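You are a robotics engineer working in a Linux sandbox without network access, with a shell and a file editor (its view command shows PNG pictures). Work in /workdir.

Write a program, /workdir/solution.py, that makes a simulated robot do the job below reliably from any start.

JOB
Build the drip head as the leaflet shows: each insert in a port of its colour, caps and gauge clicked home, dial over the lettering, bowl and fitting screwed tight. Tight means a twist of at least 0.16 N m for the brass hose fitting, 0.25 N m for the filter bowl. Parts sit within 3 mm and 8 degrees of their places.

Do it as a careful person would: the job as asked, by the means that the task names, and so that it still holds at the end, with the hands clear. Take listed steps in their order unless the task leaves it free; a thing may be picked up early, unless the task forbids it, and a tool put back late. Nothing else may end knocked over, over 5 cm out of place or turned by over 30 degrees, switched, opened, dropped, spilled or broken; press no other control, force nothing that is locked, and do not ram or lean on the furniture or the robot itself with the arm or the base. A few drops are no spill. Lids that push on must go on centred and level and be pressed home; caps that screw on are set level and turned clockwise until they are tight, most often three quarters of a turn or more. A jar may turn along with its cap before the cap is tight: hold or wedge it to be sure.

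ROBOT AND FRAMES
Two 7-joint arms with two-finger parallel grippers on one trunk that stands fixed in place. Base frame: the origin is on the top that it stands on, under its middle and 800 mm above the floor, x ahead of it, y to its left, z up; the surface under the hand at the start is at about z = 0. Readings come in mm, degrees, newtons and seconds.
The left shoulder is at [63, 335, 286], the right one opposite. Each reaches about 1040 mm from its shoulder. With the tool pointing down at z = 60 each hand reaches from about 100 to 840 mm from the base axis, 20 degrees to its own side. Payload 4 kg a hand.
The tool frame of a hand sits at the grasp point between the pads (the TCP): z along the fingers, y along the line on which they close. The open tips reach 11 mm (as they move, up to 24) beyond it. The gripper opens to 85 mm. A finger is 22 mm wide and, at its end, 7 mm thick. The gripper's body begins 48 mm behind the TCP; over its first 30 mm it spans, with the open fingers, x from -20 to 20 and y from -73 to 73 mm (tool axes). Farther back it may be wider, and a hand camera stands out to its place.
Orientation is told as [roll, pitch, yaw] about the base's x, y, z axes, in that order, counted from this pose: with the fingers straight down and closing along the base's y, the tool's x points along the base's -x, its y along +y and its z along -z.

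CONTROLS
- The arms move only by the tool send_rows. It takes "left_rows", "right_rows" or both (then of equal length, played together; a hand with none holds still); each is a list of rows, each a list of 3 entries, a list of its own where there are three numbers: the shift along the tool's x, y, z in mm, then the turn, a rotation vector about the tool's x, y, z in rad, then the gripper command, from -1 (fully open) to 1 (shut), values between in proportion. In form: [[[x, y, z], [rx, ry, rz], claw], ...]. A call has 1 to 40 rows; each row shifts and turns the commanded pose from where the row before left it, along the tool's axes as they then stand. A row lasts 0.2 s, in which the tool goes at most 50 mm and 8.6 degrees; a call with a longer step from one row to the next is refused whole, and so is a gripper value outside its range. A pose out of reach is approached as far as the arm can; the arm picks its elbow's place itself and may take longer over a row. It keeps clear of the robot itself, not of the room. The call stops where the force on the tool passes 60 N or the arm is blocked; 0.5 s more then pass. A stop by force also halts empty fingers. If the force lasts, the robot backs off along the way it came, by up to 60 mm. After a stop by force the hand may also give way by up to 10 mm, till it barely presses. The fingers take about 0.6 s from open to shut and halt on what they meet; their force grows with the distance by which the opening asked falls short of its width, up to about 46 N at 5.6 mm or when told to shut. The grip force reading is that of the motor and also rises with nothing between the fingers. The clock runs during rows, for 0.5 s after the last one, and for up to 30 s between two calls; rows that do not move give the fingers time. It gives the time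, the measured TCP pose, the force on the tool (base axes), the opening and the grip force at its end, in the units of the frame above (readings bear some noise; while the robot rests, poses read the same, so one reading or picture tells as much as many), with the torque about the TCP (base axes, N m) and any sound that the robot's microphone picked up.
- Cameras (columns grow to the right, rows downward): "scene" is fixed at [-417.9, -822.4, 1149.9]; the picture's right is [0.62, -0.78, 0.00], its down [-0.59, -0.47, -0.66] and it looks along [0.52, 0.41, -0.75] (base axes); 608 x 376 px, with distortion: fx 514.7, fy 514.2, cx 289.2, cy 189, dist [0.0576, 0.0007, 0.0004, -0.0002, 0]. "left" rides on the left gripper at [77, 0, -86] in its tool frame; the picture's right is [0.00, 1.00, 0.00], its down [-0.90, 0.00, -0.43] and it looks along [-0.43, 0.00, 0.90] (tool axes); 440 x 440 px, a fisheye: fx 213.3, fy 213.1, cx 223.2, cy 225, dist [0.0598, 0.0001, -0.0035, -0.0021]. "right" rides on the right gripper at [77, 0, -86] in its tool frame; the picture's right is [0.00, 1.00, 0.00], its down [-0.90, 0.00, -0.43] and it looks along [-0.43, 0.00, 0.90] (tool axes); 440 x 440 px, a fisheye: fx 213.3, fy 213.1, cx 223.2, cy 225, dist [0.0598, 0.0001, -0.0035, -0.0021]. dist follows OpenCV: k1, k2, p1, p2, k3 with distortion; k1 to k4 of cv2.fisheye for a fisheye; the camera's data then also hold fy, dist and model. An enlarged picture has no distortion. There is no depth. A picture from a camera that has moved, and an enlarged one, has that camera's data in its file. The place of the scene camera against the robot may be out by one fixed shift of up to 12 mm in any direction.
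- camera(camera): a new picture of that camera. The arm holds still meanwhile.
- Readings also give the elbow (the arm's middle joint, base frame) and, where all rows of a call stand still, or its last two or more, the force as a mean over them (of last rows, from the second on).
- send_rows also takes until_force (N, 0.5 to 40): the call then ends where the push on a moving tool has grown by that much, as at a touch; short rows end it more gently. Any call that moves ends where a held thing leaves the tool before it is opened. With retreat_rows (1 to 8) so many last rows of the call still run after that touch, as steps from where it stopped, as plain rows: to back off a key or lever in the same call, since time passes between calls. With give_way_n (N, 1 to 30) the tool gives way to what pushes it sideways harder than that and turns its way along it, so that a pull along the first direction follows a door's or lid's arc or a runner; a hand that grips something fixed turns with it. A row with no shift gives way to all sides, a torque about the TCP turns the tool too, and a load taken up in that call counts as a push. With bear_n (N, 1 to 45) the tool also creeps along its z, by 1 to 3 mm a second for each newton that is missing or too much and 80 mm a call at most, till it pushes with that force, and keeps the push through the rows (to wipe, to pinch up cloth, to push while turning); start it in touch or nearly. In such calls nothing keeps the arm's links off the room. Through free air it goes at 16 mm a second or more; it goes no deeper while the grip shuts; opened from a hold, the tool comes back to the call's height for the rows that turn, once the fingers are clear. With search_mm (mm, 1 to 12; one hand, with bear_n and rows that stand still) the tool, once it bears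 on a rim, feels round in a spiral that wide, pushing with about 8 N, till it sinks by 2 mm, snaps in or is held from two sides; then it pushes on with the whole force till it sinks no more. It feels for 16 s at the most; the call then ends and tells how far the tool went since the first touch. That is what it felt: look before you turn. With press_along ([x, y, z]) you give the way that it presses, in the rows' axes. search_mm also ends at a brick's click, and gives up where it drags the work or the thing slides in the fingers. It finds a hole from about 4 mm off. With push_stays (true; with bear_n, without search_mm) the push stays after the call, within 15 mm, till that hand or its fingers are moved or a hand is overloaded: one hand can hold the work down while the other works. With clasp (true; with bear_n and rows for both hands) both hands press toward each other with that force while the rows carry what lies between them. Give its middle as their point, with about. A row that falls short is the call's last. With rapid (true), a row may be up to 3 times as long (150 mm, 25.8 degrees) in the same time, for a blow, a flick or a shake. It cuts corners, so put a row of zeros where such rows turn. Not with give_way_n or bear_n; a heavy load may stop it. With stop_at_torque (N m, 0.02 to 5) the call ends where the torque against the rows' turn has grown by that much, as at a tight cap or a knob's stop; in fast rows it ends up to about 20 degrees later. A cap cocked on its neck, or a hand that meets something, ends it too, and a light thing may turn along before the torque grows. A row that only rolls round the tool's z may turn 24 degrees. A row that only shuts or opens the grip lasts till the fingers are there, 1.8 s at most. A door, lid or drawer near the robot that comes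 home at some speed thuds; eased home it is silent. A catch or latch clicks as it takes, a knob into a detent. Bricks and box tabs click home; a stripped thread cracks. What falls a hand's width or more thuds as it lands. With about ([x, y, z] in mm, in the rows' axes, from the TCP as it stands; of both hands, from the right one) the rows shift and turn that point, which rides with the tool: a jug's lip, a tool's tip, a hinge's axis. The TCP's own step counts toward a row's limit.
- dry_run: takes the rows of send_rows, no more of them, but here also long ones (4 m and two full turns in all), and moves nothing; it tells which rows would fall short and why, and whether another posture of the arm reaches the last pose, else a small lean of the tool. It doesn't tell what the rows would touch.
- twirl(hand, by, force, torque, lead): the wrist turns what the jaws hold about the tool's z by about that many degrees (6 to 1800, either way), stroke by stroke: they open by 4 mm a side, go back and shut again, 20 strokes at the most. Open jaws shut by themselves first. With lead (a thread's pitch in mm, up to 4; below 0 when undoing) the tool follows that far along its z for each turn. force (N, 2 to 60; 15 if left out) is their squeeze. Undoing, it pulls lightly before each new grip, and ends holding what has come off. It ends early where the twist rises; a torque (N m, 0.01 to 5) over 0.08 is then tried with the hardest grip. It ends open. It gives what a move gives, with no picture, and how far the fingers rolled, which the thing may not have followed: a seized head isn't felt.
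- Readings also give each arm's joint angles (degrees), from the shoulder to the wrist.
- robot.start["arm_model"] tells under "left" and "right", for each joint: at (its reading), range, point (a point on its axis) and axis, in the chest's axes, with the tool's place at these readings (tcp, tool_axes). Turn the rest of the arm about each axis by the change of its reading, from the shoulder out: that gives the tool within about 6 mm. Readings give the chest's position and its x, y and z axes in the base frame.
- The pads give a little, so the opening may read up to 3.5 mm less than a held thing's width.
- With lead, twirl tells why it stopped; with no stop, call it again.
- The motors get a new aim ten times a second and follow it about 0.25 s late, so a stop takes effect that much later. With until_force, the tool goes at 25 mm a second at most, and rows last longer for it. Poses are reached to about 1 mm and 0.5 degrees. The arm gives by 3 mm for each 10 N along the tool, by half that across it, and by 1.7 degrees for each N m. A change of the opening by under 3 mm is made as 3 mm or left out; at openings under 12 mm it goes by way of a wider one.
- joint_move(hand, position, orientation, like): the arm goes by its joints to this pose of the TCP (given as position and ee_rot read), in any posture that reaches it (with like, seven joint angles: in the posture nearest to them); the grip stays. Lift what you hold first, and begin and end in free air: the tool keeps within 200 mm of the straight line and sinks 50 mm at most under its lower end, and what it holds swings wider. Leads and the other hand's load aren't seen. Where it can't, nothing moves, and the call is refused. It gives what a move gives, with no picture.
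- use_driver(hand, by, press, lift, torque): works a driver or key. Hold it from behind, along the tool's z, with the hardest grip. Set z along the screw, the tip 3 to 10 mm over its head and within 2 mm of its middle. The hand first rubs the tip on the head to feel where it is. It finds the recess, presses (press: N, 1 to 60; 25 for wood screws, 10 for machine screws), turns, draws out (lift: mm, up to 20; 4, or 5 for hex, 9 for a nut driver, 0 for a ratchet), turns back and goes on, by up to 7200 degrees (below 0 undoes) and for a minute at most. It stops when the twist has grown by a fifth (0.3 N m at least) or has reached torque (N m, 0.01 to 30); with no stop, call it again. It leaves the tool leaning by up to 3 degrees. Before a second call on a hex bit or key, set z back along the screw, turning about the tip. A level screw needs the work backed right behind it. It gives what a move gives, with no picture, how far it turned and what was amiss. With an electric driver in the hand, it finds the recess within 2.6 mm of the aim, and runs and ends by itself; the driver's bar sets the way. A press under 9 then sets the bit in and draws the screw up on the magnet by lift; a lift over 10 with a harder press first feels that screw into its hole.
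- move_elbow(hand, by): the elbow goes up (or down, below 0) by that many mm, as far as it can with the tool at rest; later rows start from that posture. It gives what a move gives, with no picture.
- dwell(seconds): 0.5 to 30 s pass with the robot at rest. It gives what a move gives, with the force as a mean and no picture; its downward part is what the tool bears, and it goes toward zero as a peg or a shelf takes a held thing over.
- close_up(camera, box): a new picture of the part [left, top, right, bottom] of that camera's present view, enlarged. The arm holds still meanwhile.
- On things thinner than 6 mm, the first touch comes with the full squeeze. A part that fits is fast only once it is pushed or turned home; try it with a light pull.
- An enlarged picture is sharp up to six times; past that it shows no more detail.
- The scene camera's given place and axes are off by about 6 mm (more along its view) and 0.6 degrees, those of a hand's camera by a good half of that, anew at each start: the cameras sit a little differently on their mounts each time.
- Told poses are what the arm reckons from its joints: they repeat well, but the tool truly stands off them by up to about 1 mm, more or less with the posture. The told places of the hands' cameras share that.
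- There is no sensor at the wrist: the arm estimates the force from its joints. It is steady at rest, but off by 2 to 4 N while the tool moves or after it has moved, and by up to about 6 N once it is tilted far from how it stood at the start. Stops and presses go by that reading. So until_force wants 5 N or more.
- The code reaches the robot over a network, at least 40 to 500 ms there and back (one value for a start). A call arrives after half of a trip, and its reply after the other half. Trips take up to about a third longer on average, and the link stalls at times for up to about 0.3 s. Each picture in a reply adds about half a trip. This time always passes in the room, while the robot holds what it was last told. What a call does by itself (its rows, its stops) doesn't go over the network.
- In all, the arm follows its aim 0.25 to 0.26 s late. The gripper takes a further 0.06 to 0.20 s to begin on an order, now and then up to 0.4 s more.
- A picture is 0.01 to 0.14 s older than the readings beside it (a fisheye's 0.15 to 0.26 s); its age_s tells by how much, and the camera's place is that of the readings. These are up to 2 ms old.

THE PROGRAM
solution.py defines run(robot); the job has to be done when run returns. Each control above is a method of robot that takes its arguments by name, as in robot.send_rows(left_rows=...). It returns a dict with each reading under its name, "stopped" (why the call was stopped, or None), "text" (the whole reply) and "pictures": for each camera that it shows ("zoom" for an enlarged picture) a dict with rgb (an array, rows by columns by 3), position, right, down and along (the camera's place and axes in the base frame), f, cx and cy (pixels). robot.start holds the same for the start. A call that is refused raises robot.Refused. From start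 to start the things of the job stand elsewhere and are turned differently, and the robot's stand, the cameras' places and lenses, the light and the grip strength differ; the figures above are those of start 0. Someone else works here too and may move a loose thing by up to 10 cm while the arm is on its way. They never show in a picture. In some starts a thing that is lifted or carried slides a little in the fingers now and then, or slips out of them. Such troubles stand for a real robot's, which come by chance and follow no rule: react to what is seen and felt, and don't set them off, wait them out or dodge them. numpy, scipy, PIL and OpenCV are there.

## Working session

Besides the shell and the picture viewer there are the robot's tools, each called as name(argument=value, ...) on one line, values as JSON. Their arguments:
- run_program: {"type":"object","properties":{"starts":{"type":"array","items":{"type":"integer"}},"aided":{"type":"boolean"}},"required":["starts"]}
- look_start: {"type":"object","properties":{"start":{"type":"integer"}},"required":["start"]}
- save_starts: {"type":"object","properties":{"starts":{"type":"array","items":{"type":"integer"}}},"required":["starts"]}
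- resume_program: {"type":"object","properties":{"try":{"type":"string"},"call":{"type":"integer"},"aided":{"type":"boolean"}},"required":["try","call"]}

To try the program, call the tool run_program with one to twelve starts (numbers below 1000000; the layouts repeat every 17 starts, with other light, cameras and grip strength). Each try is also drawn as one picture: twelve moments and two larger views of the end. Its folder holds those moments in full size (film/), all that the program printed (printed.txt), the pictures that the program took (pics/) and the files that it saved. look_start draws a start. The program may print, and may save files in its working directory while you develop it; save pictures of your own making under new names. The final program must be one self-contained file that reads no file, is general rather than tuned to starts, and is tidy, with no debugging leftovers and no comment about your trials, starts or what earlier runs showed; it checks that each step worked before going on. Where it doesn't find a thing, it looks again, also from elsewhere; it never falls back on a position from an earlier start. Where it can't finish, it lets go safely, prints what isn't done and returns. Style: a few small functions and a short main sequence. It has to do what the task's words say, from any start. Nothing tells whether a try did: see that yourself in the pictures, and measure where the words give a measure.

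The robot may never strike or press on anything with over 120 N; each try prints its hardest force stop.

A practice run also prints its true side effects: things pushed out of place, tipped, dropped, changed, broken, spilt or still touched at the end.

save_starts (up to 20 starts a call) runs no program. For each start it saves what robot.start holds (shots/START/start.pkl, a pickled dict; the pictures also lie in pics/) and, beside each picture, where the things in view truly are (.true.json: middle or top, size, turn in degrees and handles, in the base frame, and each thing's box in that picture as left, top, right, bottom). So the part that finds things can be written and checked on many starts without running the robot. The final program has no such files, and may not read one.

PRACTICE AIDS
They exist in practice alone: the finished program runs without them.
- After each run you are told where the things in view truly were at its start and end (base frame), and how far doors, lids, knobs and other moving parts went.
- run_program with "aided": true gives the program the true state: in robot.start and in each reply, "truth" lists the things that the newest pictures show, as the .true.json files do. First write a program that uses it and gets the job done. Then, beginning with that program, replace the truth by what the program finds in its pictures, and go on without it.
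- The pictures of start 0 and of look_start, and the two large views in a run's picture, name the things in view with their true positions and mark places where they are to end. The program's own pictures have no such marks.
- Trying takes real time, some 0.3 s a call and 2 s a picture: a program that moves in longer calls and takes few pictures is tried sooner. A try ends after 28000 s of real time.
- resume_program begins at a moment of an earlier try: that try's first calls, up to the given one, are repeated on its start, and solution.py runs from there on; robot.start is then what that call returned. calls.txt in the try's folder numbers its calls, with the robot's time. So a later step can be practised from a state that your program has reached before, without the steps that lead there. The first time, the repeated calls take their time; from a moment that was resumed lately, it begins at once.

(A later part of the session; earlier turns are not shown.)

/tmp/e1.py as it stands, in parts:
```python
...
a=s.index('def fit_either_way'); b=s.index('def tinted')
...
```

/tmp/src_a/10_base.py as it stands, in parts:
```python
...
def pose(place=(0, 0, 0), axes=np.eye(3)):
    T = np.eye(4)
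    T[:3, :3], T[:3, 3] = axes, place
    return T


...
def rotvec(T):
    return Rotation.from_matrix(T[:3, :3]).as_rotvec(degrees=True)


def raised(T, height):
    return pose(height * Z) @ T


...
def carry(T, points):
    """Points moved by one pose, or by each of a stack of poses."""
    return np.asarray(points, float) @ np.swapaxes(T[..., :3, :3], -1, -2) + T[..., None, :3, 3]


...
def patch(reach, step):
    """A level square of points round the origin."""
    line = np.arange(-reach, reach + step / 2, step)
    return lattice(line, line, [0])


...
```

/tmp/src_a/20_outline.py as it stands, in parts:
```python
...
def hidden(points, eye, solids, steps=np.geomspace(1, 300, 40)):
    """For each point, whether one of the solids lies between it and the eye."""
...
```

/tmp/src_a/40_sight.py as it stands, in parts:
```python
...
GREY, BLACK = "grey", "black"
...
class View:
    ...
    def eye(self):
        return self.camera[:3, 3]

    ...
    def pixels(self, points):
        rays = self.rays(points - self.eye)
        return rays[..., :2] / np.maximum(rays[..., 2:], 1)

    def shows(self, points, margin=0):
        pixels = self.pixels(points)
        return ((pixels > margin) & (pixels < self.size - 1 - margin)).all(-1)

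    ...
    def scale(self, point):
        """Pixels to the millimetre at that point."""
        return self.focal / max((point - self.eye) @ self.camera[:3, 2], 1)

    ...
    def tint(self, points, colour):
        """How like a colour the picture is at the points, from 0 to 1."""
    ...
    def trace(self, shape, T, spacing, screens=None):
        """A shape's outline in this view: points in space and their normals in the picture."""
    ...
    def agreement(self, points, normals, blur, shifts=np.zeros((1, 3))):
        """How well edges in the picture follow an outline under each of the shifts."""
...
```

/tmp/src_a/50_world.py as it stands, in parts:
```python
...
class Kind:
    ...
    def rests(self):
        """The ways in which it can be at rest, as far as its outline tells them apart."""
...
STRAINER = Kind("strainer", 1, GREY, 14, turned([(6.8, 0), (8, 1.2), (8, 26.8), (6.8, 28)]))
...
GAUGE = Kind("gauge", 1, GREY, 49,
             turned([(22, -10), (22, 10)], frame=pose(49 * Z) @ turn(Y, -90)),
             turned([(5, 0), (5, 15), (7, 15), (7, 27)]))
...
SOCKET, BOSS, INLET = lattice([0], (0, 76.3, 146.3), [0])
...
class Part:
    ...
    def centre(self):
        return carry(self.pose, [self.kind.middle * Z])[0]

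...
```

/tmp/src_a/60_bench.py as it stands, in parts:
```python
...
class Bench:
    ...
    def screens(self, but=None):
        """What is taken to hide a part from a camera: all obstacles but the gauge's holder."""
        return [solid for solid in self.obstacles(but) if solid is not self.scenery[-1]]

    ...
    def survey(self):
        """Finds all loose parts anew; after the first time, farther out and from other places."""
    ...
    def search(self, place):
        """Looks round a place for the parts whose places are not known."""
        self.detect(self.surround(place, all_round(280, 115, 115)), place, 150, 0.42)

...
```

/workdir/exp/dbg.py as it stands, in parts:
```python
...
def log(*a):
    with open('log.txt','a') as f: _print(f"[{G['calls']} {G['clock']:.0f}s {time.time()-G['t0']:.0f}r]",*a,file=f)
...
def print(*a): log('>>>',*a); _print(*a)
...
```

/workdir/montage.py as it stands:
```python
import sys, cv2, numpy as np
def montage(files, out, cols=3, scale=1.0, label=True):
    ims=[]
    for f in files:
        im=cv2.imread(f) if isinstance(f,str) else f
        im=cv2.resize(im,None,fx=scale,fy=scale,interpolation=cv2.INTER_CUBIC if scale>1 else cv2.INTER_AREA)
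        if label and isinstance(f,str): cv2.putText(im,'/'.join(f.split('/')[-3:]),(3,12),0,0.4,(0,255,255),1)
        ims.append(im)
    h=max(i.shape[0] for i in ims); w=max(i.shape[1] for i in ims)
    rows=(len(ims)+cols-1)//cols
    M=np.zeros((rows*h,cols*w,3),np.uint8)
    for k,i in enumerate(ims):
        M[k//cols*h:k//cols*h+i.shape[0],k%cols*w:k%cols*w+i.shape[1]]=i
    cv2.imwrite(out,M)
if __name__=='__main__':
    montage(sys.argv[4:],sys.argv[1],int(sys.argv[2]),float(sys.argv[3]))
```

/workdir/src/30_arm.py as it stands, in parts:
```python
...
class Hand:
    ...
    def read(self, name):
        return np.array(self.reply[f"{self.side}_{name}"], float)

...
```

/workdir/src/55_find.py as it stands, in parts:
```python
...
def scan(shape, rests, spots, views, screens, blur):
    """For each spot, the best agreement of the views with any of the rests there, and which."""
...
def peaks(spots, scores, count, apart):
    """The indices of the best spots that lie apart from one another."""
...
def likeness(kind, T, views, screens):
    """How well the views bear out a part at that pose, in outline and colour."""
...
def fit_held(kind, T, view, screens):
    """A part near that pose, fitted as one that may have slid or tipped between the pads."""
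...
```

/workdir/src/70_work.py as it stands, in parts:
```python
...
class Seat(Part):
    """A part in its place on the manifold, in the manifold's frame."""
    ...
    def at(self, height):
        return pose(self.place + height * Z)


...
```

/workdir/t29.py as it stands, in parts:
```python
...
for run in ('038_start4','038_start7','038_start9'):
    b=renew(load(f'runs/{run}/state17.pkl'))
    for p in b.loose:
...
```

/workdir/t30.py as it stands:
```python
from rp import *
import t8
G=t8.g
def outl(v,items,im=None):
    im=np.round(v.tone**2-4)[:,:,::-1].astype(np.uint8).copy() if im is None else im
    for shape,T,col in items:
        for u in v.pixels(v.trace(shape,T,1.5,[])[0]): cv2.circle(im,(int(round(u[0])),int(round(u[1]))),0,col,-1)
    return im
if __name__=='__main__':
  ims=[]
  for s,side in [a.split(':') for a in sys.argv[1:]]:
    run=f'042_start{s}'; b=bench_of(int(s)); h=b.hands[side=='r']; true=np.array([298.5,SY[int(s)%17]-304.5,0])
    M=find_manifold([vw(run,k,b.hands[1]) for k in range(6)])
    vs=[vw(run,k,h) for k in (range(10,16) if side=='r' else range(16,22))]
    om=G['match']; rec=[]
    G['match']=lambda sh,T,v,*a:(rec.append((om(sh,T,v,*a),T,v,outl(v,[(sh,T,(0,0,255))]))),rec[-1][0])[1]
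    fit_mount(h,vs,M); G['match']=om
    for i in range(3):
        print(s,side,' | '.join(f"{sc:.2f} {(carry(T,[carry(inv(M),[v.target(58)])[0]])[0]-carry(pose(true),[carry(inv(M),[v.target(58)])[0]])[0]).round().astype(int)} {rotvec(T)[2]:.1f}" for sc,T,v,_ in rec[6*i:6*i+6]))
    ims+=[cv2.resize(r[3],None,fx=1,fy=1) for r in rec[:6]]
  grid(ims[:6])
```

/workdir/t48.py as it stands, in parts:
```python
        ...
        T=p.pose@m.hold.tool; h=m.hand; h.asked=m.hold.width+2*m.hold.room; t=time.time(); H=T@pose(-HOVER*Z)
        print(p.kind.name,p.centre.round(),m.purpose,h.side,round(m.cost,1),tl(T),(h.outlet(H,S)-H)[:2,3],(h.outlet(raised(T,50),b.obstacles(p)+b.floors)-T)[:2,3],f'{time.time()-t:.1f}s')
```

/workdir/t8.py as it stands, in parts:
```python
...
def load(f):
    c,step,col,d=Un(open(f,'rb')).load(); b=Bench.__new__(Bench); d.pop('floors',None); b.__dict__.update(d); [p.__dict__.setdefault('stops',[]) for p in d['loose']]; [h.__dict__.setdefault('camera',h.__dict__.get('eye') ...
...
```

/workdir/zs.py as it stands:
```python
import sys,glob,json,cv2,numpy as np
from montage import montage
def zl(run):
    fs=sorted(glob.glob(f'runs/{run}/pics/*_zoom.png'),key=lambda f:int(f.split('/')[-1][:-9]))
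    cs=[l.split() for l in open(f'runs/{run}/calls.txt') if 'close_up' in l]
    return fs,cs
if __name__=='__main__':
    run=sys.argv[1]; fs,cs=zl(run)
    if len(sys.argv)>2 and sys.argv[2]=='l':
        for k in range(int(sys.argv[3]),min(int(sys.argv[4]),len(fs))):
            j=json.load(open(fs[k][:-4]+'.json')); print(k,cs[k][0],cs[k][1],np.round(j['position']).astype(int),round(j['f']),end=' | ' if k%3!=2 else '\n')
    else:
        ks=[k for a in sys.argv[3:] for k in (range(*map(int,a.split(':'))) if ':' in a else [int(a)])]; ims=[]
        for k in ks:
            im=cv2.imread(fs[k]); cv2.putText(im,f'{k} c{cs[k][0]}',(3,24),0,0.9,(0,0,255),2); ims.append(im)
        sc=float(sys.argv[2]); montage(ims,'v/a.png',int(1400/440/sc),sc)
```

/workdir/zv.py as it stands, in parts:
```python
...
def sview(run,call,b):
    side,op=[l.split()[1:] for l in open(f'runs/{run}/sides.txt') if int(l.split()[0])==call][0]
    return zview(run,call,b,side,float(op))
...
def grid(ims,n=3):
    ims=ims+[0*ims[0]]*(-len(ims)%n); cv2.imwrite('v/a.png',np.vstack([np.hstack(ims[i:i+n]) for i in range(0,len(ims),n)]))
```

```bash
cd /workdir && cat t31.py | head -50; cat runs/049_start64/pics/010_zoom.json | head -c 600; ls runs/049_start64/pics/*.png | sed 's/.*\///' | sort -n | head -70 | tr '\n' ' '; head -5 runs/049_start64/calls.txt | cut -c1-200
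```

```text
from t30 import *
def seats(*ks):
    out=[]
    for k,p in ks: s=Seat(k,p); s.pose=s.at(s.home); out.append(s)
    return out
def check(run,b,h,ks,seat,op=85):
    vs=[vw(run,k,h,op) for k in ks]; old=b.manifold; sc=[]; om=G['match']
    G['match']=lambda *a:(sc.append(om(*a)),sc[-1])[1]; r=b.refit(vs,seat.place); G['match']=om
    scr=nearby(b.screens(seat),carry(b.manifold,[seat.place+90*Z]),100)
    print(run,ks,r,np.round(np.array(sc)*100),(carry(b.manifold,[seat.place])-carry(old,[seat.place]))[0],'like',[[round(100*likeness(seat.kind,b.manifold@seat.at(z),[v],scr)) for v in vs] for z in np.arange(seat.rest,seat.home-1,-2.8)],'tint',[round(float(v.tint(carry(b.manifold@seat.pose,seat.kind.marks),seat.kind.colour).mean()),2) for v in vs])
    return [outl(v,[(seat.kind.shape,b.manifold@seat.pose,(0,0,255)),(MANIFOLD,b.manifold,(255,255,0))]) for v in vs]
if __name__=='__main__':
    run='042_start37'; b=early(run); b.fitted=seats((SEAL,BOSS),(STRAINER,INLET)); seat=Seat(FITTING,INLET)
    b.fitted.append(seat); ims=check(run,b,b.hands[0],[79],seat,45); b.fitted.pop()
    for h in b.hands: im=check(run,b,h,[80,81,82,83],seat)
    grid(ims+im)
{"position": [249.0, 0.3, 416.5], "right": [-1.0, 0.0024, -0.0031], "down": [0.0009, 0.9019, 0.4318], "along": [0.0038, 0.4317, -0.9019], "f": 508.5, "cx": 99.9, "cy": 512.2, "age_s": 0.19}000_left.png 000_right.png 000_scene.png 010_zoom.png 011_zoom.png 014_zoom.png 016_zoom.png 019_zoom.png 021_zoom.png 025_zoom.png 029_zoom.png 033_zoom.png 037_zoom.png 042_zoom.png 046_zoom.png 051_zoom.png 056_zoom.png 060_zoom.png 065_zoom.png 075_zoom.png 078_zoom.png 083_zoom.png 087_zoom.png 090_zoom.png 094_zoom.png 104_zoom.png 105_zoom.png 108_zoom.png 109_zoom.png 112_zoom.png 114_zoom.png 117_zoom.png 118_zoom.png 121_zoom.png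 122_zoom.png 126_zoom.png 127_zoom.png 130_zoom.png 131_zoom.png 137_zoom.png 138_zoom.png 141_zoom.png 143_zoom.png 146_zoom.png 147_zoom.png 152_zoom.png 162_zoom.png 169_zoom.png 173_zoom.png 176_zoom.png 179_zoom.png 183_zoom.png 186_zoom.png 199_zoom.png 203_zoom.png 206_zoom.png 209_zoom.png 214_zoom.png 301_zoom.png 304_zoom.png 307_zoom.png 311_zoom.png 316_zoom.png 319_zoom.png 322_zoom.png 325_zoom.png 330_zoom.png 333_zoom.png 337_zoom.png 340_zoom.png 1 1.1 s send_rows
2 2.5 s send_rows
3 2.9 s dry_run
4 11.7 s send_rows
5 13.6 s send_rows
```

```bash
cd /workdir && cat t30.py | head -50; cat src/65_plan.py
```

```text
from rp import *
import t8
G=t8.g
def outl(v,items,im=None):
    im=np.round(v.tone**2-4)[:,:,::-1].astype(np.uint8).copy() if im is None else im
    for shape,T,col in items:
        for u in v.pixels(v.trace(shape,T,1.5,[])[0]): cv2.circle(im,(int(round(u[0])),int(round(u[1]))),0,col,-1)
    return im
if __name__=='__main__':
  ims=[]
  for s,side in [a.split(':') for a in sys.argv[1:]]:
    run=f'042_start{s}'; b=bench_of(int(s)); h=b.hands[side=='r']; true=np.array([298.5,SY[int(s)%17]-304.5,0])
    M=find_manifold([vw(run,k,b.hands[1]) for k in range(6)])
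    vs=[vw(run,k,h) for k in (range(10,16) if side=='r' else range(16,22))]
    om=G['match']; rec=[]
    G['match']=lambda sh,T,v,*a:(rec.append((om(sh,T,v,*a),T,v,outl(v,[(sh,T,(0,0,255))]))),rec[-1][0])[1]
    fit_mount(h,vs,M); G['match']=om
    for i in range(3):
        print(s,side,' | '.join(f"{sc:.2f} {(carry(T,[carry(inv(M),[v.target(58)])[0]])[0]-carry(pose(true),[carry(inv(M),[v.target(58)])[0]])[0]).round().astype(int)} {rotvec(T)[2]:.1f}" for sc,T,v,_ in rec[6*i:6*i+6]))
    ims+=[cv2.resize(r[3],None,fx=1,fy=1) for r in rec[:6]]
  grid(ims[:6])


# ---------------------------------------------------------------- choosing how to move a part

HOVER = 70
HEADINGS = range(0, 360, 15)


class Hold:
    """The tool's pose in a part's frame, the width between the pads, and the room on the way in."""

    def __init__(self, tool, width, room, cost):
        self.tool, self.width, self.room, self.cost = tool, width, room, cost

    def fits(self, kind):
        """Whether the tool is near enough to the part's axis to fit the part from this hold."""
        return abs(self.tool[2, 2]) > np.cos(np.radians(3 if kind in (FITTING, BOWL) else 43))


class Move:
    """One hand's way to take a part, and the poses in which it can let go of it, the best first."""

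    def __init__(self, hand, hold, purpose, goals, costs):
        self.hand, self.hold, self.purpose, self.cost = hand, hold, purpose, costs.min()
        self.goals = goals[np.argsort(costs)[:np.isfinite(costs).sum()]]
        self.source = self.grasp = None


def upright(tools):
    return (tools[..., 2, 2] < -0.45) & (abs(tools[..., 2, 1]) < 0.4)


def off_floor(tools, tips, floors):
    """The tool poses, lifted along their pads till the finger tips clear the floor."""
    points = carry(tools, tips)
    depths = ground(points.reshape(-1, 3), floors).reshape(points.shape) - points
    up = Z - tools[0, :3, 1] * tools[0, 2, 1]
    return [pose(up / up[2] * max(0, depth + 1.5)) @ tool
            for tool, depth in zip(tools, depths[..., 2].max(1))]


def looseness(line):
    """How poor a hold is whose line of touch has these points, 1 mm apart, told from the tips."""
    x, _, depth = -line.T
    length = np.sum((abs(x) < 10.5) & (depth > 0.5))
    if length < 5 or depth[abs(x) < 20].max() > 38:
        return np.inf
    return max(0, 2 - length / 10, 5 - length / 2) + abs(x.mean()) / 20


def bar_holds(part, bar, headings, offsets, floors):
    """The ways to take a part across one of its bars, each as deep as the floor allows."""
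    frame, half, width = part.pose @ bar[0], *bar[1:]
    line, tip = carry(frame, np.arange(0.5 - half, half)[:, None] * Z), tip_reach(width)
    tips = np.vstack([rectangle(11, width / 2 + out, [tip]) for out in (0, 14)])
    places = frame @ np.array([pose(offset) for offset in offsets])
    rooms = [room for room in (7, 3.5) if width + 2 * room < FULL_OPENING]
    for (heading, extra), lean in itertools.product(headings, range(0, 360, 10)):
        centred = turn(Z, heading) @ turn(Y, lean) @ DOWN @ pose((10 - tip) * Z)
        for tool in off_floor(places @ centred, tips, floors) if upright(frame @ centred) else ():
            end_on = abs(tool[:3, :3] @ SIGHT @ part.pose[:3, 2]) > 0.97
            cost = looseness(carry(inv(tool), line) - tip * Z) + extra + 2 * end_on
            if cost < np.inf:
                yield from (Hold(inv(part.pose) @ tool, width, room, cost) for room in rooms)


def holds(part, floors, makeshift=False):
    """The ways to take a part across its main bar or, as a makeshift, across its other ones."""
    main, *others = part.kind.bars
    if part.kind is SEAL:
        leans = (-21, -14, 14, 21) if makeshift else (0, -7, 7)
        for yaw, lean in itertools.product(HEADINGS, leans):
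            tool = tool_pose((0, 0, 0), yaw) @ turn(Y, lean) @ pose(-tip_reach(46) * Z)
            yield Hold(tool, 26, 19, abs(lean) / 10)
    elif makeshift:
        skews = [(end + skew, 1 + abs(skew) / 4) for end in (0, 180) for skew in range(-24, 25, 12)]
        for bar in others:
            yield from bar_holds(part, bar, skews, patch(12, 3)[:, [0, 2, 1]], floors)
    else:
        offsets = np.linspace(-main[1] * Z, main[1] * Z, 7)
        yield from bar_holds(part, main, [(heading, 0) for heading in HEADINGS], offsets, floors)


def effort(hand, tools):
    """For each tool pose, how awkward it is for an arm; infinite if it is out of the question."""
    stages = tools, tools @ pose(-HOVER * Z), raised(tools, 60)
    load = np.max([strain(hand.side, stage) for stage in stages], axis=0)
    cost = 2 * load ** 2 + 2 * (1 + tools[:, 2, 2]) + 2 * abs(tools[:, 2, 1])
    return np.where((load < 1) & upright(tools), cost, np.inf)


def risk(tools, width, room, obstacles, floors, own=()):
    """For each tool pose, how near the hand comes to things as it opens or shuts and leaves."""
    opening = width + 2 * room
    opened, body = finger_points(opening), body_points(opening)
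    fingers = np.vstack([finger_points(width), opened, opened - 35 * Z])
    outer = body[norm(body[:, :2], axis=1) > 50]
    body = np.vstack([body, *[outer - back * Z for back in np.linspace(0, HOVER, 4)[1:]]])
    near = np.minimum(clearance(tools, fingers, obstacles), clearance(tools, opened, own))
    near[clearance(tools, finger_points(opening + 3), floors) < 0.2] = -1
    far = np.minimum(clearance(tools, body, obstacles + floors),
                     clearance(raised(tools, 50), body[::2], obstacles))
    costs = 4 * np.exp(-near.clip(0) / 3) + 3 * np.exp(-far.clip(0) / 10)
    return np.where((near > -1) & (far > 3), costs + (near < 1) * (20 - 4 * near), np.inf)


def pickings(bench, part, makeshift=False):
    """The costs, hands and holds with which a part can be taken, the cheapest first."""
    options, found = list(holds(part, bench.floors, makeshift)), []
    for width, room in {(hold.width, hold.room) for hold in options}:
        alike = [hold for hold in options if (hold.width, hold.room) == (width, room)]
        tools = part.pose @ np.array([hold.tool for hold in alike])
        costs = risk(tools, width, room, bench.obstacles(part), bench.floors, part.solids)
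        costs += [hold.cost for hold in alike] + np.clip(-3 * tools[:, 2, 0] - 1, 0, 1)
        for hand in bench.hands:
            far = norm(hand.aim[:3, 3] - part.centre) > 400
            totals = costs + effort(hand, tools) + hand.wariness(tools) + 0.3 * far
            totals[forearm_gap(hand.side, tools, bench.scenery) < 5] = np.inf
            found += [(total, hand, hold) for total, hold in zip(totals, alike) if total < np.inf]
    hard = bench.doubts(part) or all(total > 6 for total, _, _ in found)
    if not makeshift and (hard or part.kind is GAUGE and not part.stands):
        found += pickings(bench, part, True)
    return sorted(found, key=lambda option: option[0])


def placings(bench, hand, part, hold, goals, extras=0):
    """What it costs to let go of a part at each of the goals; only the easier ones are weighed."""
    tools = goals @ hold.tool
    costs = effort(hand, tools) + extras
    costs[forearm_gap(hand.side, tools, bench.scenery) < 5] = np.inf
    easy = np.argsort(costs)[:min(np.isfinite(costs).sum(), 60)]
    risks = np.full(len(goals), np.inf)
    if len(easy):
        risks[easy] = risk(tools[easy], hold.width, hold.room, bench.obstacles(part), bench.floors)
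    return costs + risks


def plumb_effort(bench, kind, spots, seat):
    """For each spot, how awkward it is for the better arm to point down there and at the seat."""
    places = np.array([pose(spot + kind.middle * Z) for spot in [*spots, seat]])
    efforts = np.min([[effort(hand, places @ turn(Z, yaw) @ DOWN) for hand in bench.hands]
                      for yaw in ALL_ROUND], axis=0)
    return (efforts[:, :-1] + efforts[:, -1:]).min(0).clip(0, 8)


def free_spots(bench, part, seat):
    """A few level places with room round them, from which the seat is easy to reach."""
    floors, obstacles = bench.floors, bench.obstacles(part)
    board, rails = placed(bench.origin, [BOARD, RAILS])
    size = max(part.kind.radius, part.kind.height / 2)
    spots = carry(bench.origin, lattice(range(-210, 100, 10), range(-450, 450, 15), [0]))
    spots, rim = ground(spots, floors), circle(size + 4, 0, size / 2)[0]
    level = np.all([ground(spots + point, floors)[:, 2] == spots[:, 2] for point in rim], axis=0)
    spots = spots[level & (spots[:, 2] < 20)]
    room = distance(spots + 15 * Z, obstacles + [rails])
    room = np.where(spots[:, 2] > 1, room, np.minimum(room, distance(spots, [board]))) - size
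    headroom = np.min([distance(spots + height * Z, obstacles) for height in (180, 260)], axis=0)
    way = norm(spots - part.centre, axis=1) + norm(spots - seat, axis=1)
    merits = 400 + np.minimum(room, 50) + np.minimum(headroom, 110) - way / 8
    merits -= 15 * plumb_effort(bench, part.kind, spots, seat)
    return spots[peaks(spots, (room > 22) * merits, 6, 70)]


def prospects(bench, part, rest, goals, seats):
    """For each pose in which a part can be laid down, what it then costs to bring it upright."""
    ways, costs, on_rim = {}, np.full(len(goals), np.inf), rest[2, 2] > 0.1
    for hold in sorted(holds(Part(part.kind, rest), [TABLE], on_rim), key=lambda hold: hold.cost):
        useful = hold.fits(GAUGE) if part.kind is GAUGE else True
        if useful and upright(hold.tool) and abs((rest @ hold.tool)[2, 1]) < 0.1:
            ways.setdefault(tuple(hold.tool[:3, :3].round(1).ravel()), hold)
    for hand, hold in itertools.product(bench.hands, ways.values()):
        then = placings(bench, hand, part, hold, seats).min() if part.kind is GAUGE else 0
        then += hold.cost * on_rim
        costs = np.minimum(costs, placings(bench, hand, part, hold, goals, then))
    return np.minimum(costs, 15) + 5 * on_rim


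def destinations(bench, part, seat):
    """Where a part may go next, with what that costs later: into its seat, on its foot or side."""
    def detour(goals):
        places = goals[:, :3, 3]
        way = norm(places - part.centre, axis=1) + norm(places - place[:3, 3], axis=1)
        again = sum(4 + 3 * (norm((places - stop) * FLAT, axis=1) < 60) for stop in part.stops)
        return way / 400 + again

    kind, place = part.kind, bench.manifold @ seat.at(seat.release)
    turns = np.array([turn(Z, heading) @ end for heading in HEADINGS for end in kind.ends])
    seats = place @ (turns[:1] if kind is GAUGE else turns)
    if kind is seat.kind:
        yield "seat", seats, 0
    spots = free_spots(bench, part, place[:3, 3])
    if not len(spots):
        return
    if kind is not GAUGE:
        goals = np.concatenate([pose(spot) @ turns for spot in spots])
        later = plumb_effort(bench, kind, spots, place[:3, 3]).repeat(len(turns))
        yield "stand", goals, 5 + detour(goals) + later
    rolls = (0, 180) if kind is GAUGE else () if part.stands else (0,)
    for rest in [group[0] @ turn(Z, roll) for group in kind.rests()[1:] for roll in rolls]:
        goals = np.array([pose(spot) @ turn(Z, yaw) @ rest for spot in spots for yaw in HEADINGS])
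        later = prospects(bench, part, rest, goals, seats)
        yield "lay", goals, 9 + len(part.stops) + detour(goals) + later


def plan(bench, part, seat):
    """The moves that bring a part nearer to its seat, the best first."""
    def settled(bound):
        return len(moves) > 20 and min(move.cost for move in moves) < bound

    picks, moves = pickings(bench, part), []
    marks = [(0, 0, 0), (0, 0, 30), (30 * (part.kind is GAUGE), 0, 0)]
    for purpose, goals, extras in destinations(bench, part, seat):
        known = {}
        for cost, hand, hold in picks:
            if settled(cost + np.min(extras)):
                break
            if purpose != "seat" or hold.fits(part.kind):
                key = hand, *np.round(carry(inv(hold.tool), marks).ravel() / 2)
                if key not in known:
                    known[key] = placings(bench, hand, part, hold, goals, extras)
                if known[key].min() < np.inf:
                    moves.append(Move(hand, hold, purpose, goals, cost + known[key]))
        if settled(np.min(extras) + 5):
            break
    return sorted(moves, key=lambda move: move.cost)
```

```bash
cd /workdir && cat rp.py; cat > t50.py <<'E'
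from t30 import *
run='049_start64'; b=t8.load(f'runs/{run}/state00.pkl')
print([(p.kind.name,p.centre.round()) for p in b.loose if p.kind is STRAINER])
E
python3 t50.py
```

```text
from zv import *
from zs import zl
np.set_printoptions(suppress=True,precision=1,linewidth=200)
SY=[145,245,-55,145,145,45,-55,345,45,345,-55,295,45,145,195,45,-55]
class R: pass
def bench_of(s):
    r=R(); r.start=pickle.load(open(f'shots/{s}/start.pkl','rb')); return Bench(r)
def pic(run,k):
    f=zl(run)[0][k][:-4]; p=json.load(open(f+'.json')); p['rgb']=cv2.imread(f+'.png')[:,:,::-1].copy(); return p
def vw(run,k,h,opening=85):
    p=pic(run,k); h.pose=camera_pose(p)@inv(h.camera); h.reply=dict(h.reply); h.reply[h.side+'_opening']=opening; return View(p,h)
def early(run,verbose=True):
    s=int(run.split('start')[1]); b=bench_of(s); L,Rr=b.hands; true=np.array([298.5,SY[s%17]-304.5,0])
    vs=[vw(run,k,Rr) for k in range(6)]; M=find_manifold(vs); b.lay_out(M)
    out=[f'{s} first {(M[:3,3]-true)[:2]} {rotvec(M)[2]:.1f}']
    fits=[]
    for h,ks in ((Rr,range(10,16)),(L,range(16,22))):
        T=fit_mount(h,[vw(run,k,h) for k in ks],M); fits.append(T)
        out.append(f'{h.side} {(T[:3,3]-true)[:2]} {rotvec(T)[2]:.2f} mount {h.mount[:3,3]} {rotvec(h.mount).round(2)}')
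    if verbose: print(' | '.join(out),flush=True)
    b.lay_out(fits[0]); return b
def survey(run,b):
    ys=b.origin[1,3]+np.arange(-450,451,100); n=(ys<=0).sum()*2
    return [vw(run,22+k,b.hands[int(k<n)]) for k in range(20)]
if __name__=='__main__':
    for s in sys.argv[1:]: early(f'042_start{s}')
[('strainer', array([ 225., -570.,   14.]))]
```

```bash
cd /workdir && cat zv.py | head -30; grep -n "def zl" -A12 zs.py; cat > t50.py <<'E'
from t30 import *
run='049_start64'; b=t8.load(f'runs/{run}/state00.pkl')
vs=survey(run,b); true=np.array([176,36,0.])
near=[v for v in vs if v.shows(true+25*Z)]
b.loose=[p for p in b.loose if p.kind is not STRAINER]
scr=b.screens()
for v in near: print(v.eye.round(), round(likeness(STRAINER,pose(true),[v],scr),2), hidden(np.array([true+25*Z]),v.eye,scr,range(0,300,20)), v.agreement(*v.trace(STRAINER.shape,pose(true),1.5,scr),0.4,patch(1,.5)).max().round(2), v.tint(carry(pose(true),STRAINER.marks),GREY).mean().round(2))
spots=b.spots(STRAINER,True,vs,b.origin[:3,3],560)
sc,_=scan(STRAINER.shape,STRAINER.rests()[0],spots,vs,scr,STRAINER.step/2)
d=norm(spots[:,:2]-true[:2],axis=1); print(d.min(),sc[d<3].max(),[(spots[i].round(),sc[i].round(2)) for i in peaks(spots,sc,10,12)])
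ims=[]
for v in near:
    im=outl(v,[(STRAINER.shape,pose(true),(0,0,255))]); raw=outl(v,[]); u=v.pixels(true+14*Z).astype(int)
    for i in (raw,im):
        i=cv2.copyMakeBorder(i,50,50,50,50,0); ims.append(cv2.resize(i[u[1]:u[1]+100,u[0]:u[0]+100],None,fx=3,fy=3,interpolation=cv2.INTER_CUBIC))
cv2.imwrite('v/a.png',np.vstack([np.hstack(ims[0::2]),np.hstack(ims[1::2])]))
E
python3 t50.py
```

```text
from t8 import *
import json
def zview(run,call,b,side=None,opening=85):
    f=sorted(glob.glob(f'runs/{run}/pics/*_zoom.png'),key=lambda f:int(f.split('/')[-1][:-9]))[zooms(run,0,9999).index(call)][:-4]; pic=json.load(open(f+'.json')); pic['rgb']=cv2.imread(f+'.png')[:,:,::-1].copy()
    vs=[]
    for h in b.hands:
        if side in (None,h.side):
            h.pose=camera_pose(pic)@np.linalg.inv(h.camera); h.reply=dict(h.reply); h.reply[h.side+'_opening']=opening
            vs.append(View(pic,h))
    return max(vs,key=lambda v:match(MANIFOLD,b.manifold,v))
def zooms(run,a,z): return [int(l.split()[0]) for l in open(f'runs/{run}/calls.txt') if 'close_up' in l and a<int(l.split()[0])<=z]
def sview(run,call,b):
    side,op=[l.split()[1:] for l in open(f'runs/{run}/sides.txt') if int(l.split()[0])==call][0]
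    return zview(run,call,b,side,float(op))
def wire(view,solids,col=(0,0,255),im=None):
    im=np.round(view.tone**2-4)[:,:,::-1].astype(np.uint8).copy() if im is None else im
    for F,h in solids:
        if len(h)==3:
            c=lattice(*[(-a,a) for a in h]); L=[(c[i],c[j]) for i in range(8) for j in range(i) if (c[i]!=c[j]).sum()==1]
        else:
            r=circle(h[0],0,h[0]/3)[0]; L=[(r[i]+s*h[1]*Z,r[i-1]+s*h[1]*Z) for i in range(len(r)) for s in (-1,1)]
        for a,c in L:
            P=carry(F,[a,c])
            if (view.rays(P-view.camera[:3,3])[:,2]>20).all():
                u=view.pixels(P).round().astype(int); cv2.line(im,tuple(map(int,u[0])),tuple(map(int,u[1])),col,1)
    return im
def grid(ims,n=3):
    ims=ims+[0*ims[0]]*(-len(ims)%n); cv2.imwrite('v/a.png',np.vstack([np.hstack(ims[i:i+n]) for i in range(0,len(ims),n)]))
3:def zl(run):
4-    fs=sorted(glob.glob(f'runs/{run}/pics/*_zoom.png'),key=lambda f:int(f.split('/')[-1][:-9]))
5-    cs=[l.split() for l in open(f'runs/{run}/calls.txt') if 'close_up' in l]
6-    return fs,cs
7-if __name__=='__main__':
8-    run=sys.argv[1]; fs,cs=zl(run)
9-    if len(sys.argv)>2 and sys.argv[2]=='l':
10-        for k in range(int(sys.argv[3]),min(int(sys.argv[4]),len(fs))):
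11-            j=json.load(open(fs[k][:-4]+'.json')); print(k,cs[k][0],cs[k][1],np.round(j['position']).astype(int),round(j['f']),end=' | ' if k%3!=2 else '\n')
12-    else:
13-        ks=[k for a in sys.argv[3:] for k in (range(*map(int,a.split(':'))) if ':' in a else [int(a)])]; ims=[]
14-        for k in ks:
15-            im=cv2.imread(fs[k]); cv2.putText(im,f'{k} c{cs[k][0]}',(3,24),0,0.9,(0,0,255),2); ims.append(im)
[253. -11. 418.] 0.24 [False] 0.27 0.98
[314.  88. 413.] 0.21 [False] 0.31 1.0
0.6879395424820987 0.1601872498513726 [(array([ 229., -550.,    0.]), np.float64(0.39)), (array([ 299., -715.,    0.]), np.float64(0.35)), (array([229., 330.,   0.]), np.float64(0.35)), (array([344., 355.,   0.]), np.float64(0.34)), (array([265., 152.,  13.]), np.float64(0.32)), (array([ 432., -514.,    0.]), np.float64(0.31)), (array([ 228., -565.,    0.]), np.float64(0.29)), (array([ 240., -609.,    0.]), np.float64(0.29)), (array([125., 356.,   0.]), np.float64(0.29)), (array([250., 290.,   0.]), np.float64(0.29))]
```

View /workdir/v/a.png

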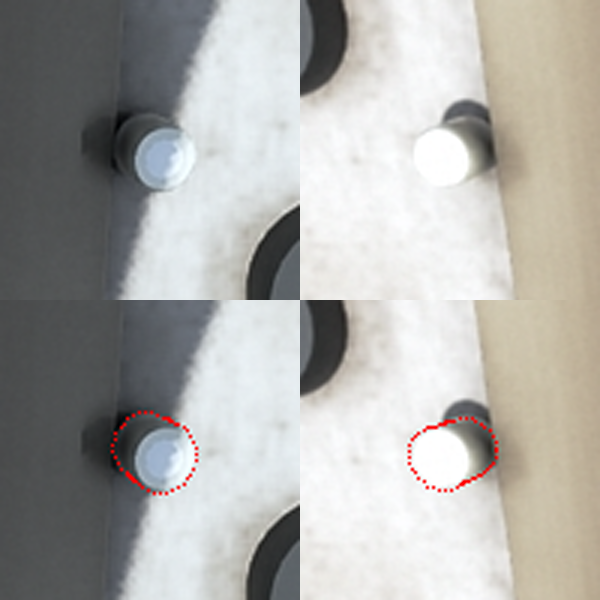

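```bash
cd /workdir && cat > t51.py <<'E'
from t30 import *
import re
cases=[]
for f in sorted(glob.glob('runs/04[89]_start*/log.txt')):
    run=f.split('/')[1]; L=open(f,errors='ignore').read().split('\n'); arm=False
    for i,l in enumerate(L):
        if re.search(r'\] gauge \[.*\] (seat|lay|stand)',l): arm=' seat ' in l; desc=l.split(')')[-1]
        elif arm and ' held ' in l and 'slid' in l:
            arm=False; n=0
            for m in L[i:]:
                if 'feel' in m: n+=1
                if 'seated' in m or 'Trying' in m: break
            cases.append((run,int(l[1:].split()[0]),desc.strip(),n))
def data():
    for run,call,desc,n in cases:
        b=t8.load(f'runs/{run}/state17.pkl'); v=sview(run,call,b); seat=Seat(GAUGE,SOCKET)
        yield run,call,desc,n,b,v,raised(b.manifold@seat.at(50),51.4)
if __name__=='__main__':
    ims=[]
    for run,call,desc,n,b,v,T in data():
        t=time.time(); p=fit_held(GAUGE,T,v,[]); q=fit_held(GAUGE,p.pose,v,[]); D=inv(T)@p.pose; E=inv(T)@q.pose
        print(run,call,desc,'feels',n,f'{p.score:.2f} tip',D[:3,3],'rot',rotvec(D),f'again {q.score:.2f}',E[:3,3],rotvec(E),f'{time.time()-t:.1f}s')
        im=outl(v,[(GAUGE.shape,p.pose,(0,0,255))]); u=v.pixels(carry(p.pose,[35*Z])[0]).astype(int); im=cv2.copyMakeBorder(im,200,200,200,200,0)
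        im=im[u[1]+30:u[1]+370,u[0]+70:u[0]+330].copy(); cv2.putText(im,run[-2:],(3,20),0,0.7,(0,255,255),2); ims.append(im)
    grid(ims,7)
E
python3 t51.py
```

```text
048_start51 1383 t0y-1 > t0y-0 w44 r7 feels 1 0.50 tip [2.6 0.1 1.7] rot [-0.  -2.2 -0.1] again 0.51 [3.  0.1 1.6] [-0.  -2.5 -0.1] 0.1s
048_start52 1426 t57uy72 > t30dy-180 w44 r7 feels 10 0.68 tip [-1.7 -1.   0.9] rot [-0.3 -3.5  0.4] again 0.70 [ 0.5 -1.1  1.3] [-0.3 -5.1  0.4] 0.1s
048_start53 933 t59uy92 > t30dy180 w44 r7 feels 1 0.65 tip [-0.7  0.3 -1.7] rot [ 0.1 -0.3 -0.1] again 0.65 [-2.   0.3 -2. ] [ 0.1  0.7 -0.1] 0.1s
048_start54 1102 t58uy63 > t30dy-180 w44 r3.5 feels 2 0.71 tip [ 2.8 -0.9  0.4] rot [-0.4 -8.3  0.3] again 0.73 [ 3.1 -1.1  0.4] [-0.4 -8.2  0.4] 0.1s
048_start57 1198 t60uy105 > t30dy180 w44 r7 feels 1 0.69 tip [0.9 0.7 1. ] rot [ 0.2 -6.4 -0.2] again 0.72 [-0.1  0.8  0.8] [ 0.1 -5.6 -0.2] 0.1s
048_start58 930 t0y180 > t0y-179 w44 r7 feels 3 0.50 tip [-2.6 -0.1 -0.3] rot [-0.1  2.4  0. ] again 0.51 [-3.1 -0.4 -0.2] [-0.2  2.9  0. ] 0.1s
048_start61 937 t15y180 > t15y180 w44 r7 feels 12 0.58 tip [-2.4 -0.5  0.7] rot [-0.2  2.   0.5] again 0.61 [-3.4 -0.8  0.5] [-0.3  2.7  0.6] 0.1s
048_start67 828 t60uy105 > t30dy-180 w44 r7 feels 6 0.64 tip [-2.  -0.8 -0.9] rot [-0.4  1.1  0.2] again 0.70 [ 2.5 -1.3  0.1] [-0.5 -6.8  0.4] 0.1s
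049_start55 1421 t57uy-84 > t30dy180 w44 r7 feels 3 0.67 tip [-0.6 -0.5 -1.5] rot [-0.1 -0.4  0.3] again 0.68 [-0.7 -0.6 -1.6] [ 0.1 -0.5  0.4] 0.1s
049_start56 898 t60uy-75 > t30dy-180 w44 r7 feels 1 0.76 tip [ 0.1 -0.1 -1.6] rot [-0.1 -1.1  0. ] again 0.76 [ 0.1 -0.1 -1.6] [-0.1 -1.5  0.1] 0.1s
049_start59 1083 t60uy-60 > t30dy-180 w44 r7 feels 4 0.68 tip [ 2.7 -0.2 -0.3] rot [ 0.1 -7.7  0.1] again 0.69 [ 2.  -0.2 -0.5] [ 0.1 -6.9  0.1] 0.1s
049_start60 1136 t60uy79 > t30dy180 w44 r7 feels 1 0.66 tip [-3.7 -0.4  0.4] rot [-0.3 -0.8  0. ] again 0.67 [-3.5 -0.5  0.3] [-0.4 -1.2 -0.1] 0.1s
049_start62 941 t60uy75 > t30dy180 w44 r7 feels 14 0.67 tip [2.1 0.8 1.4] rot [ 0.2 -7.1 -0.3] again 0.69 [1.5 0.9 1.3] [ 0.1 -6.5 -0.4] 0.1s
049_start62 1085 t60uy75 > t30dy180 w44 r7 feels 1 0.52 tip [ 0.8  1.7 -0.4] rot [ 0.7 -7.3 -0.5] again 0.67 [1.8 2.8 0.2] [ 1.1 -7.7 -0.9] 0.1s
049_start63 951 t60uy-150 > t30dy180 w44 r7 feels 3 0.69 tip [ 2.9 -0.2  0.2] rot [-0.2 -8.4  0. ] again 0.70 [ 3.1 -0.3  0.2] [-0.3 -8.3  0. ] 0.1s
049_start64 1242 t60uy-64 > t30dy-180 w44 r7 feels 14 0.55 tip [-3.2  0.6  2.8] rot [ 0.1  0.1 -0.3] again 0.56 [-2.9  0.7  2.8] [ 0.2 -0.3 -0.3] 0.1s
049_start64 1381 t57uy-54 > t30dy180 w44 r7 feels 4 0.57 tip [ 0.6  0.3 -0.4] rot [-0.  -0.8 -0.2] again 0.58 [ 0.9  0.3 -0.4] [-0.1 -1.1 -0.3] 0.1s
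049_start65 1244 t0y-1 > t0y0 w44 r7 feels 1 0.51 tip [ 0.9 -0.4 -0.8] rot [-0.2 -0.8 -0. ] again 0.53 [ 2.7 -0.4 -2.7] [-0.2 -2.6  0. ] 0.1s
049_start66 995 t60uy-75 > t30dy-180 w44 r7 feels 3 0.74 tip [-2.4  0.6  1. ] rot [ 0.1 -2.3 -0.3] again 0.71 [-1.5  0.6  1.1] [ 0.  -3.1 -0.4] 0.1s
049_start68 866 t0y-0 > t0y-0 w44 r7 feels 1 0.47 tip [ 1.5  0.3 -1.7] rot [ 0.1 -1.6 -0.2] again 0.49 [ 4.3  0.  -3.7] [-0.1 -4.1 -0.1] 0.1s
049_start69 981 t58uy74 > t30dy-180 w44 r7 feels 2 0.59 tip [-3.5 -1.2  0.5] rot [-0.6 -0.7  0.3] again 0.60 [-3.  -1.5  0.5] [-0.7 -1.2  0.4] 0.1s
049_start71 932 t58uy56 > t30dy-180 w44 r7 feels 3 0.73 tip [ 3.3 -0.2  1.8] rot [-0.1 -7.   0. ] again 0.74 [ 2.4 -0.3  1.6] [-0.  -6.3  0.1] 0.1s
```

View /workdir/v/a.png

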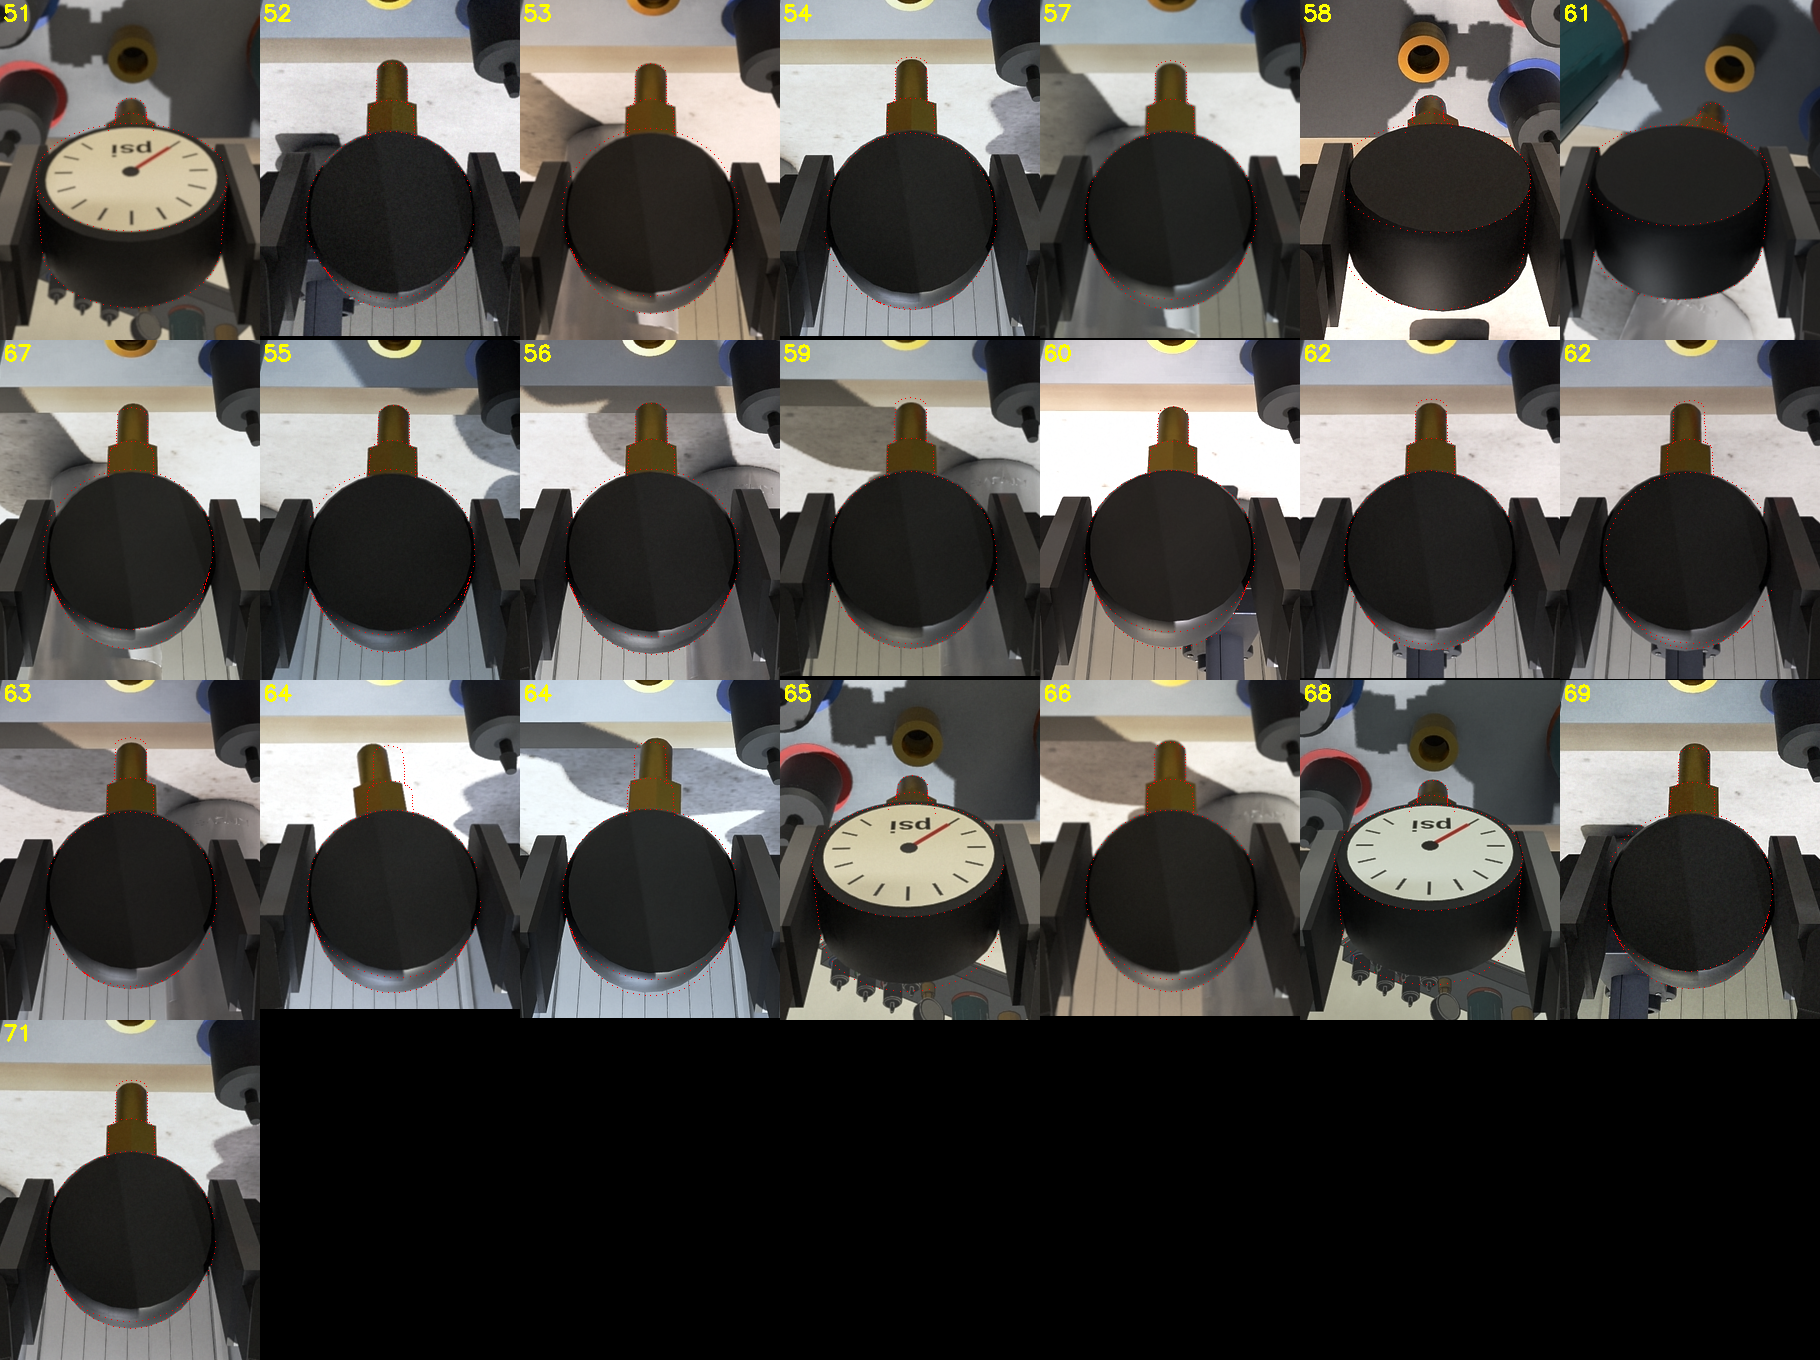

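```bash
cd /workdir && cat > t52.py <<'E'
from t30 import *
ims=[]
for run in ('049_start56','049_start60'):
    b=t8.load(f'runs/{run}/state18.pkl'); L=[l.split() for l in open(f'runs/{run}/sides.txt')]
    call=[int(l[1:].split()[0]) for l in open(f'runs/{run}/log.txt',errors='ignore') if 'DONE 18' in l][0]
    cs=[int(l[0]) for l in L if int(l[0])<call][-6:-1]
    for c in cs:
        v=sview(run,c,b); T=b.manifold@pose(50*Z); im=outl(v,[]); u=v.pixels(carry(T,[40*Z])[0]).astype(int); r=int(38*v.scale(T[:3,3]+50*Z))
        im=cv2.copyMakeBorder(im,300,300,300,300,0)[u[1]+300-r:u[1]+300+r,u[0]+300-r:u[0]+300+r]; im=cv2.resize(im,(380,380),interpolation=cv2.INTER_CUBIC)
        ims.append(np.uint8(255*(im/255)**0.55))
grid(ims,5)
E
python3 t52.py
```

```text
(no output)
```

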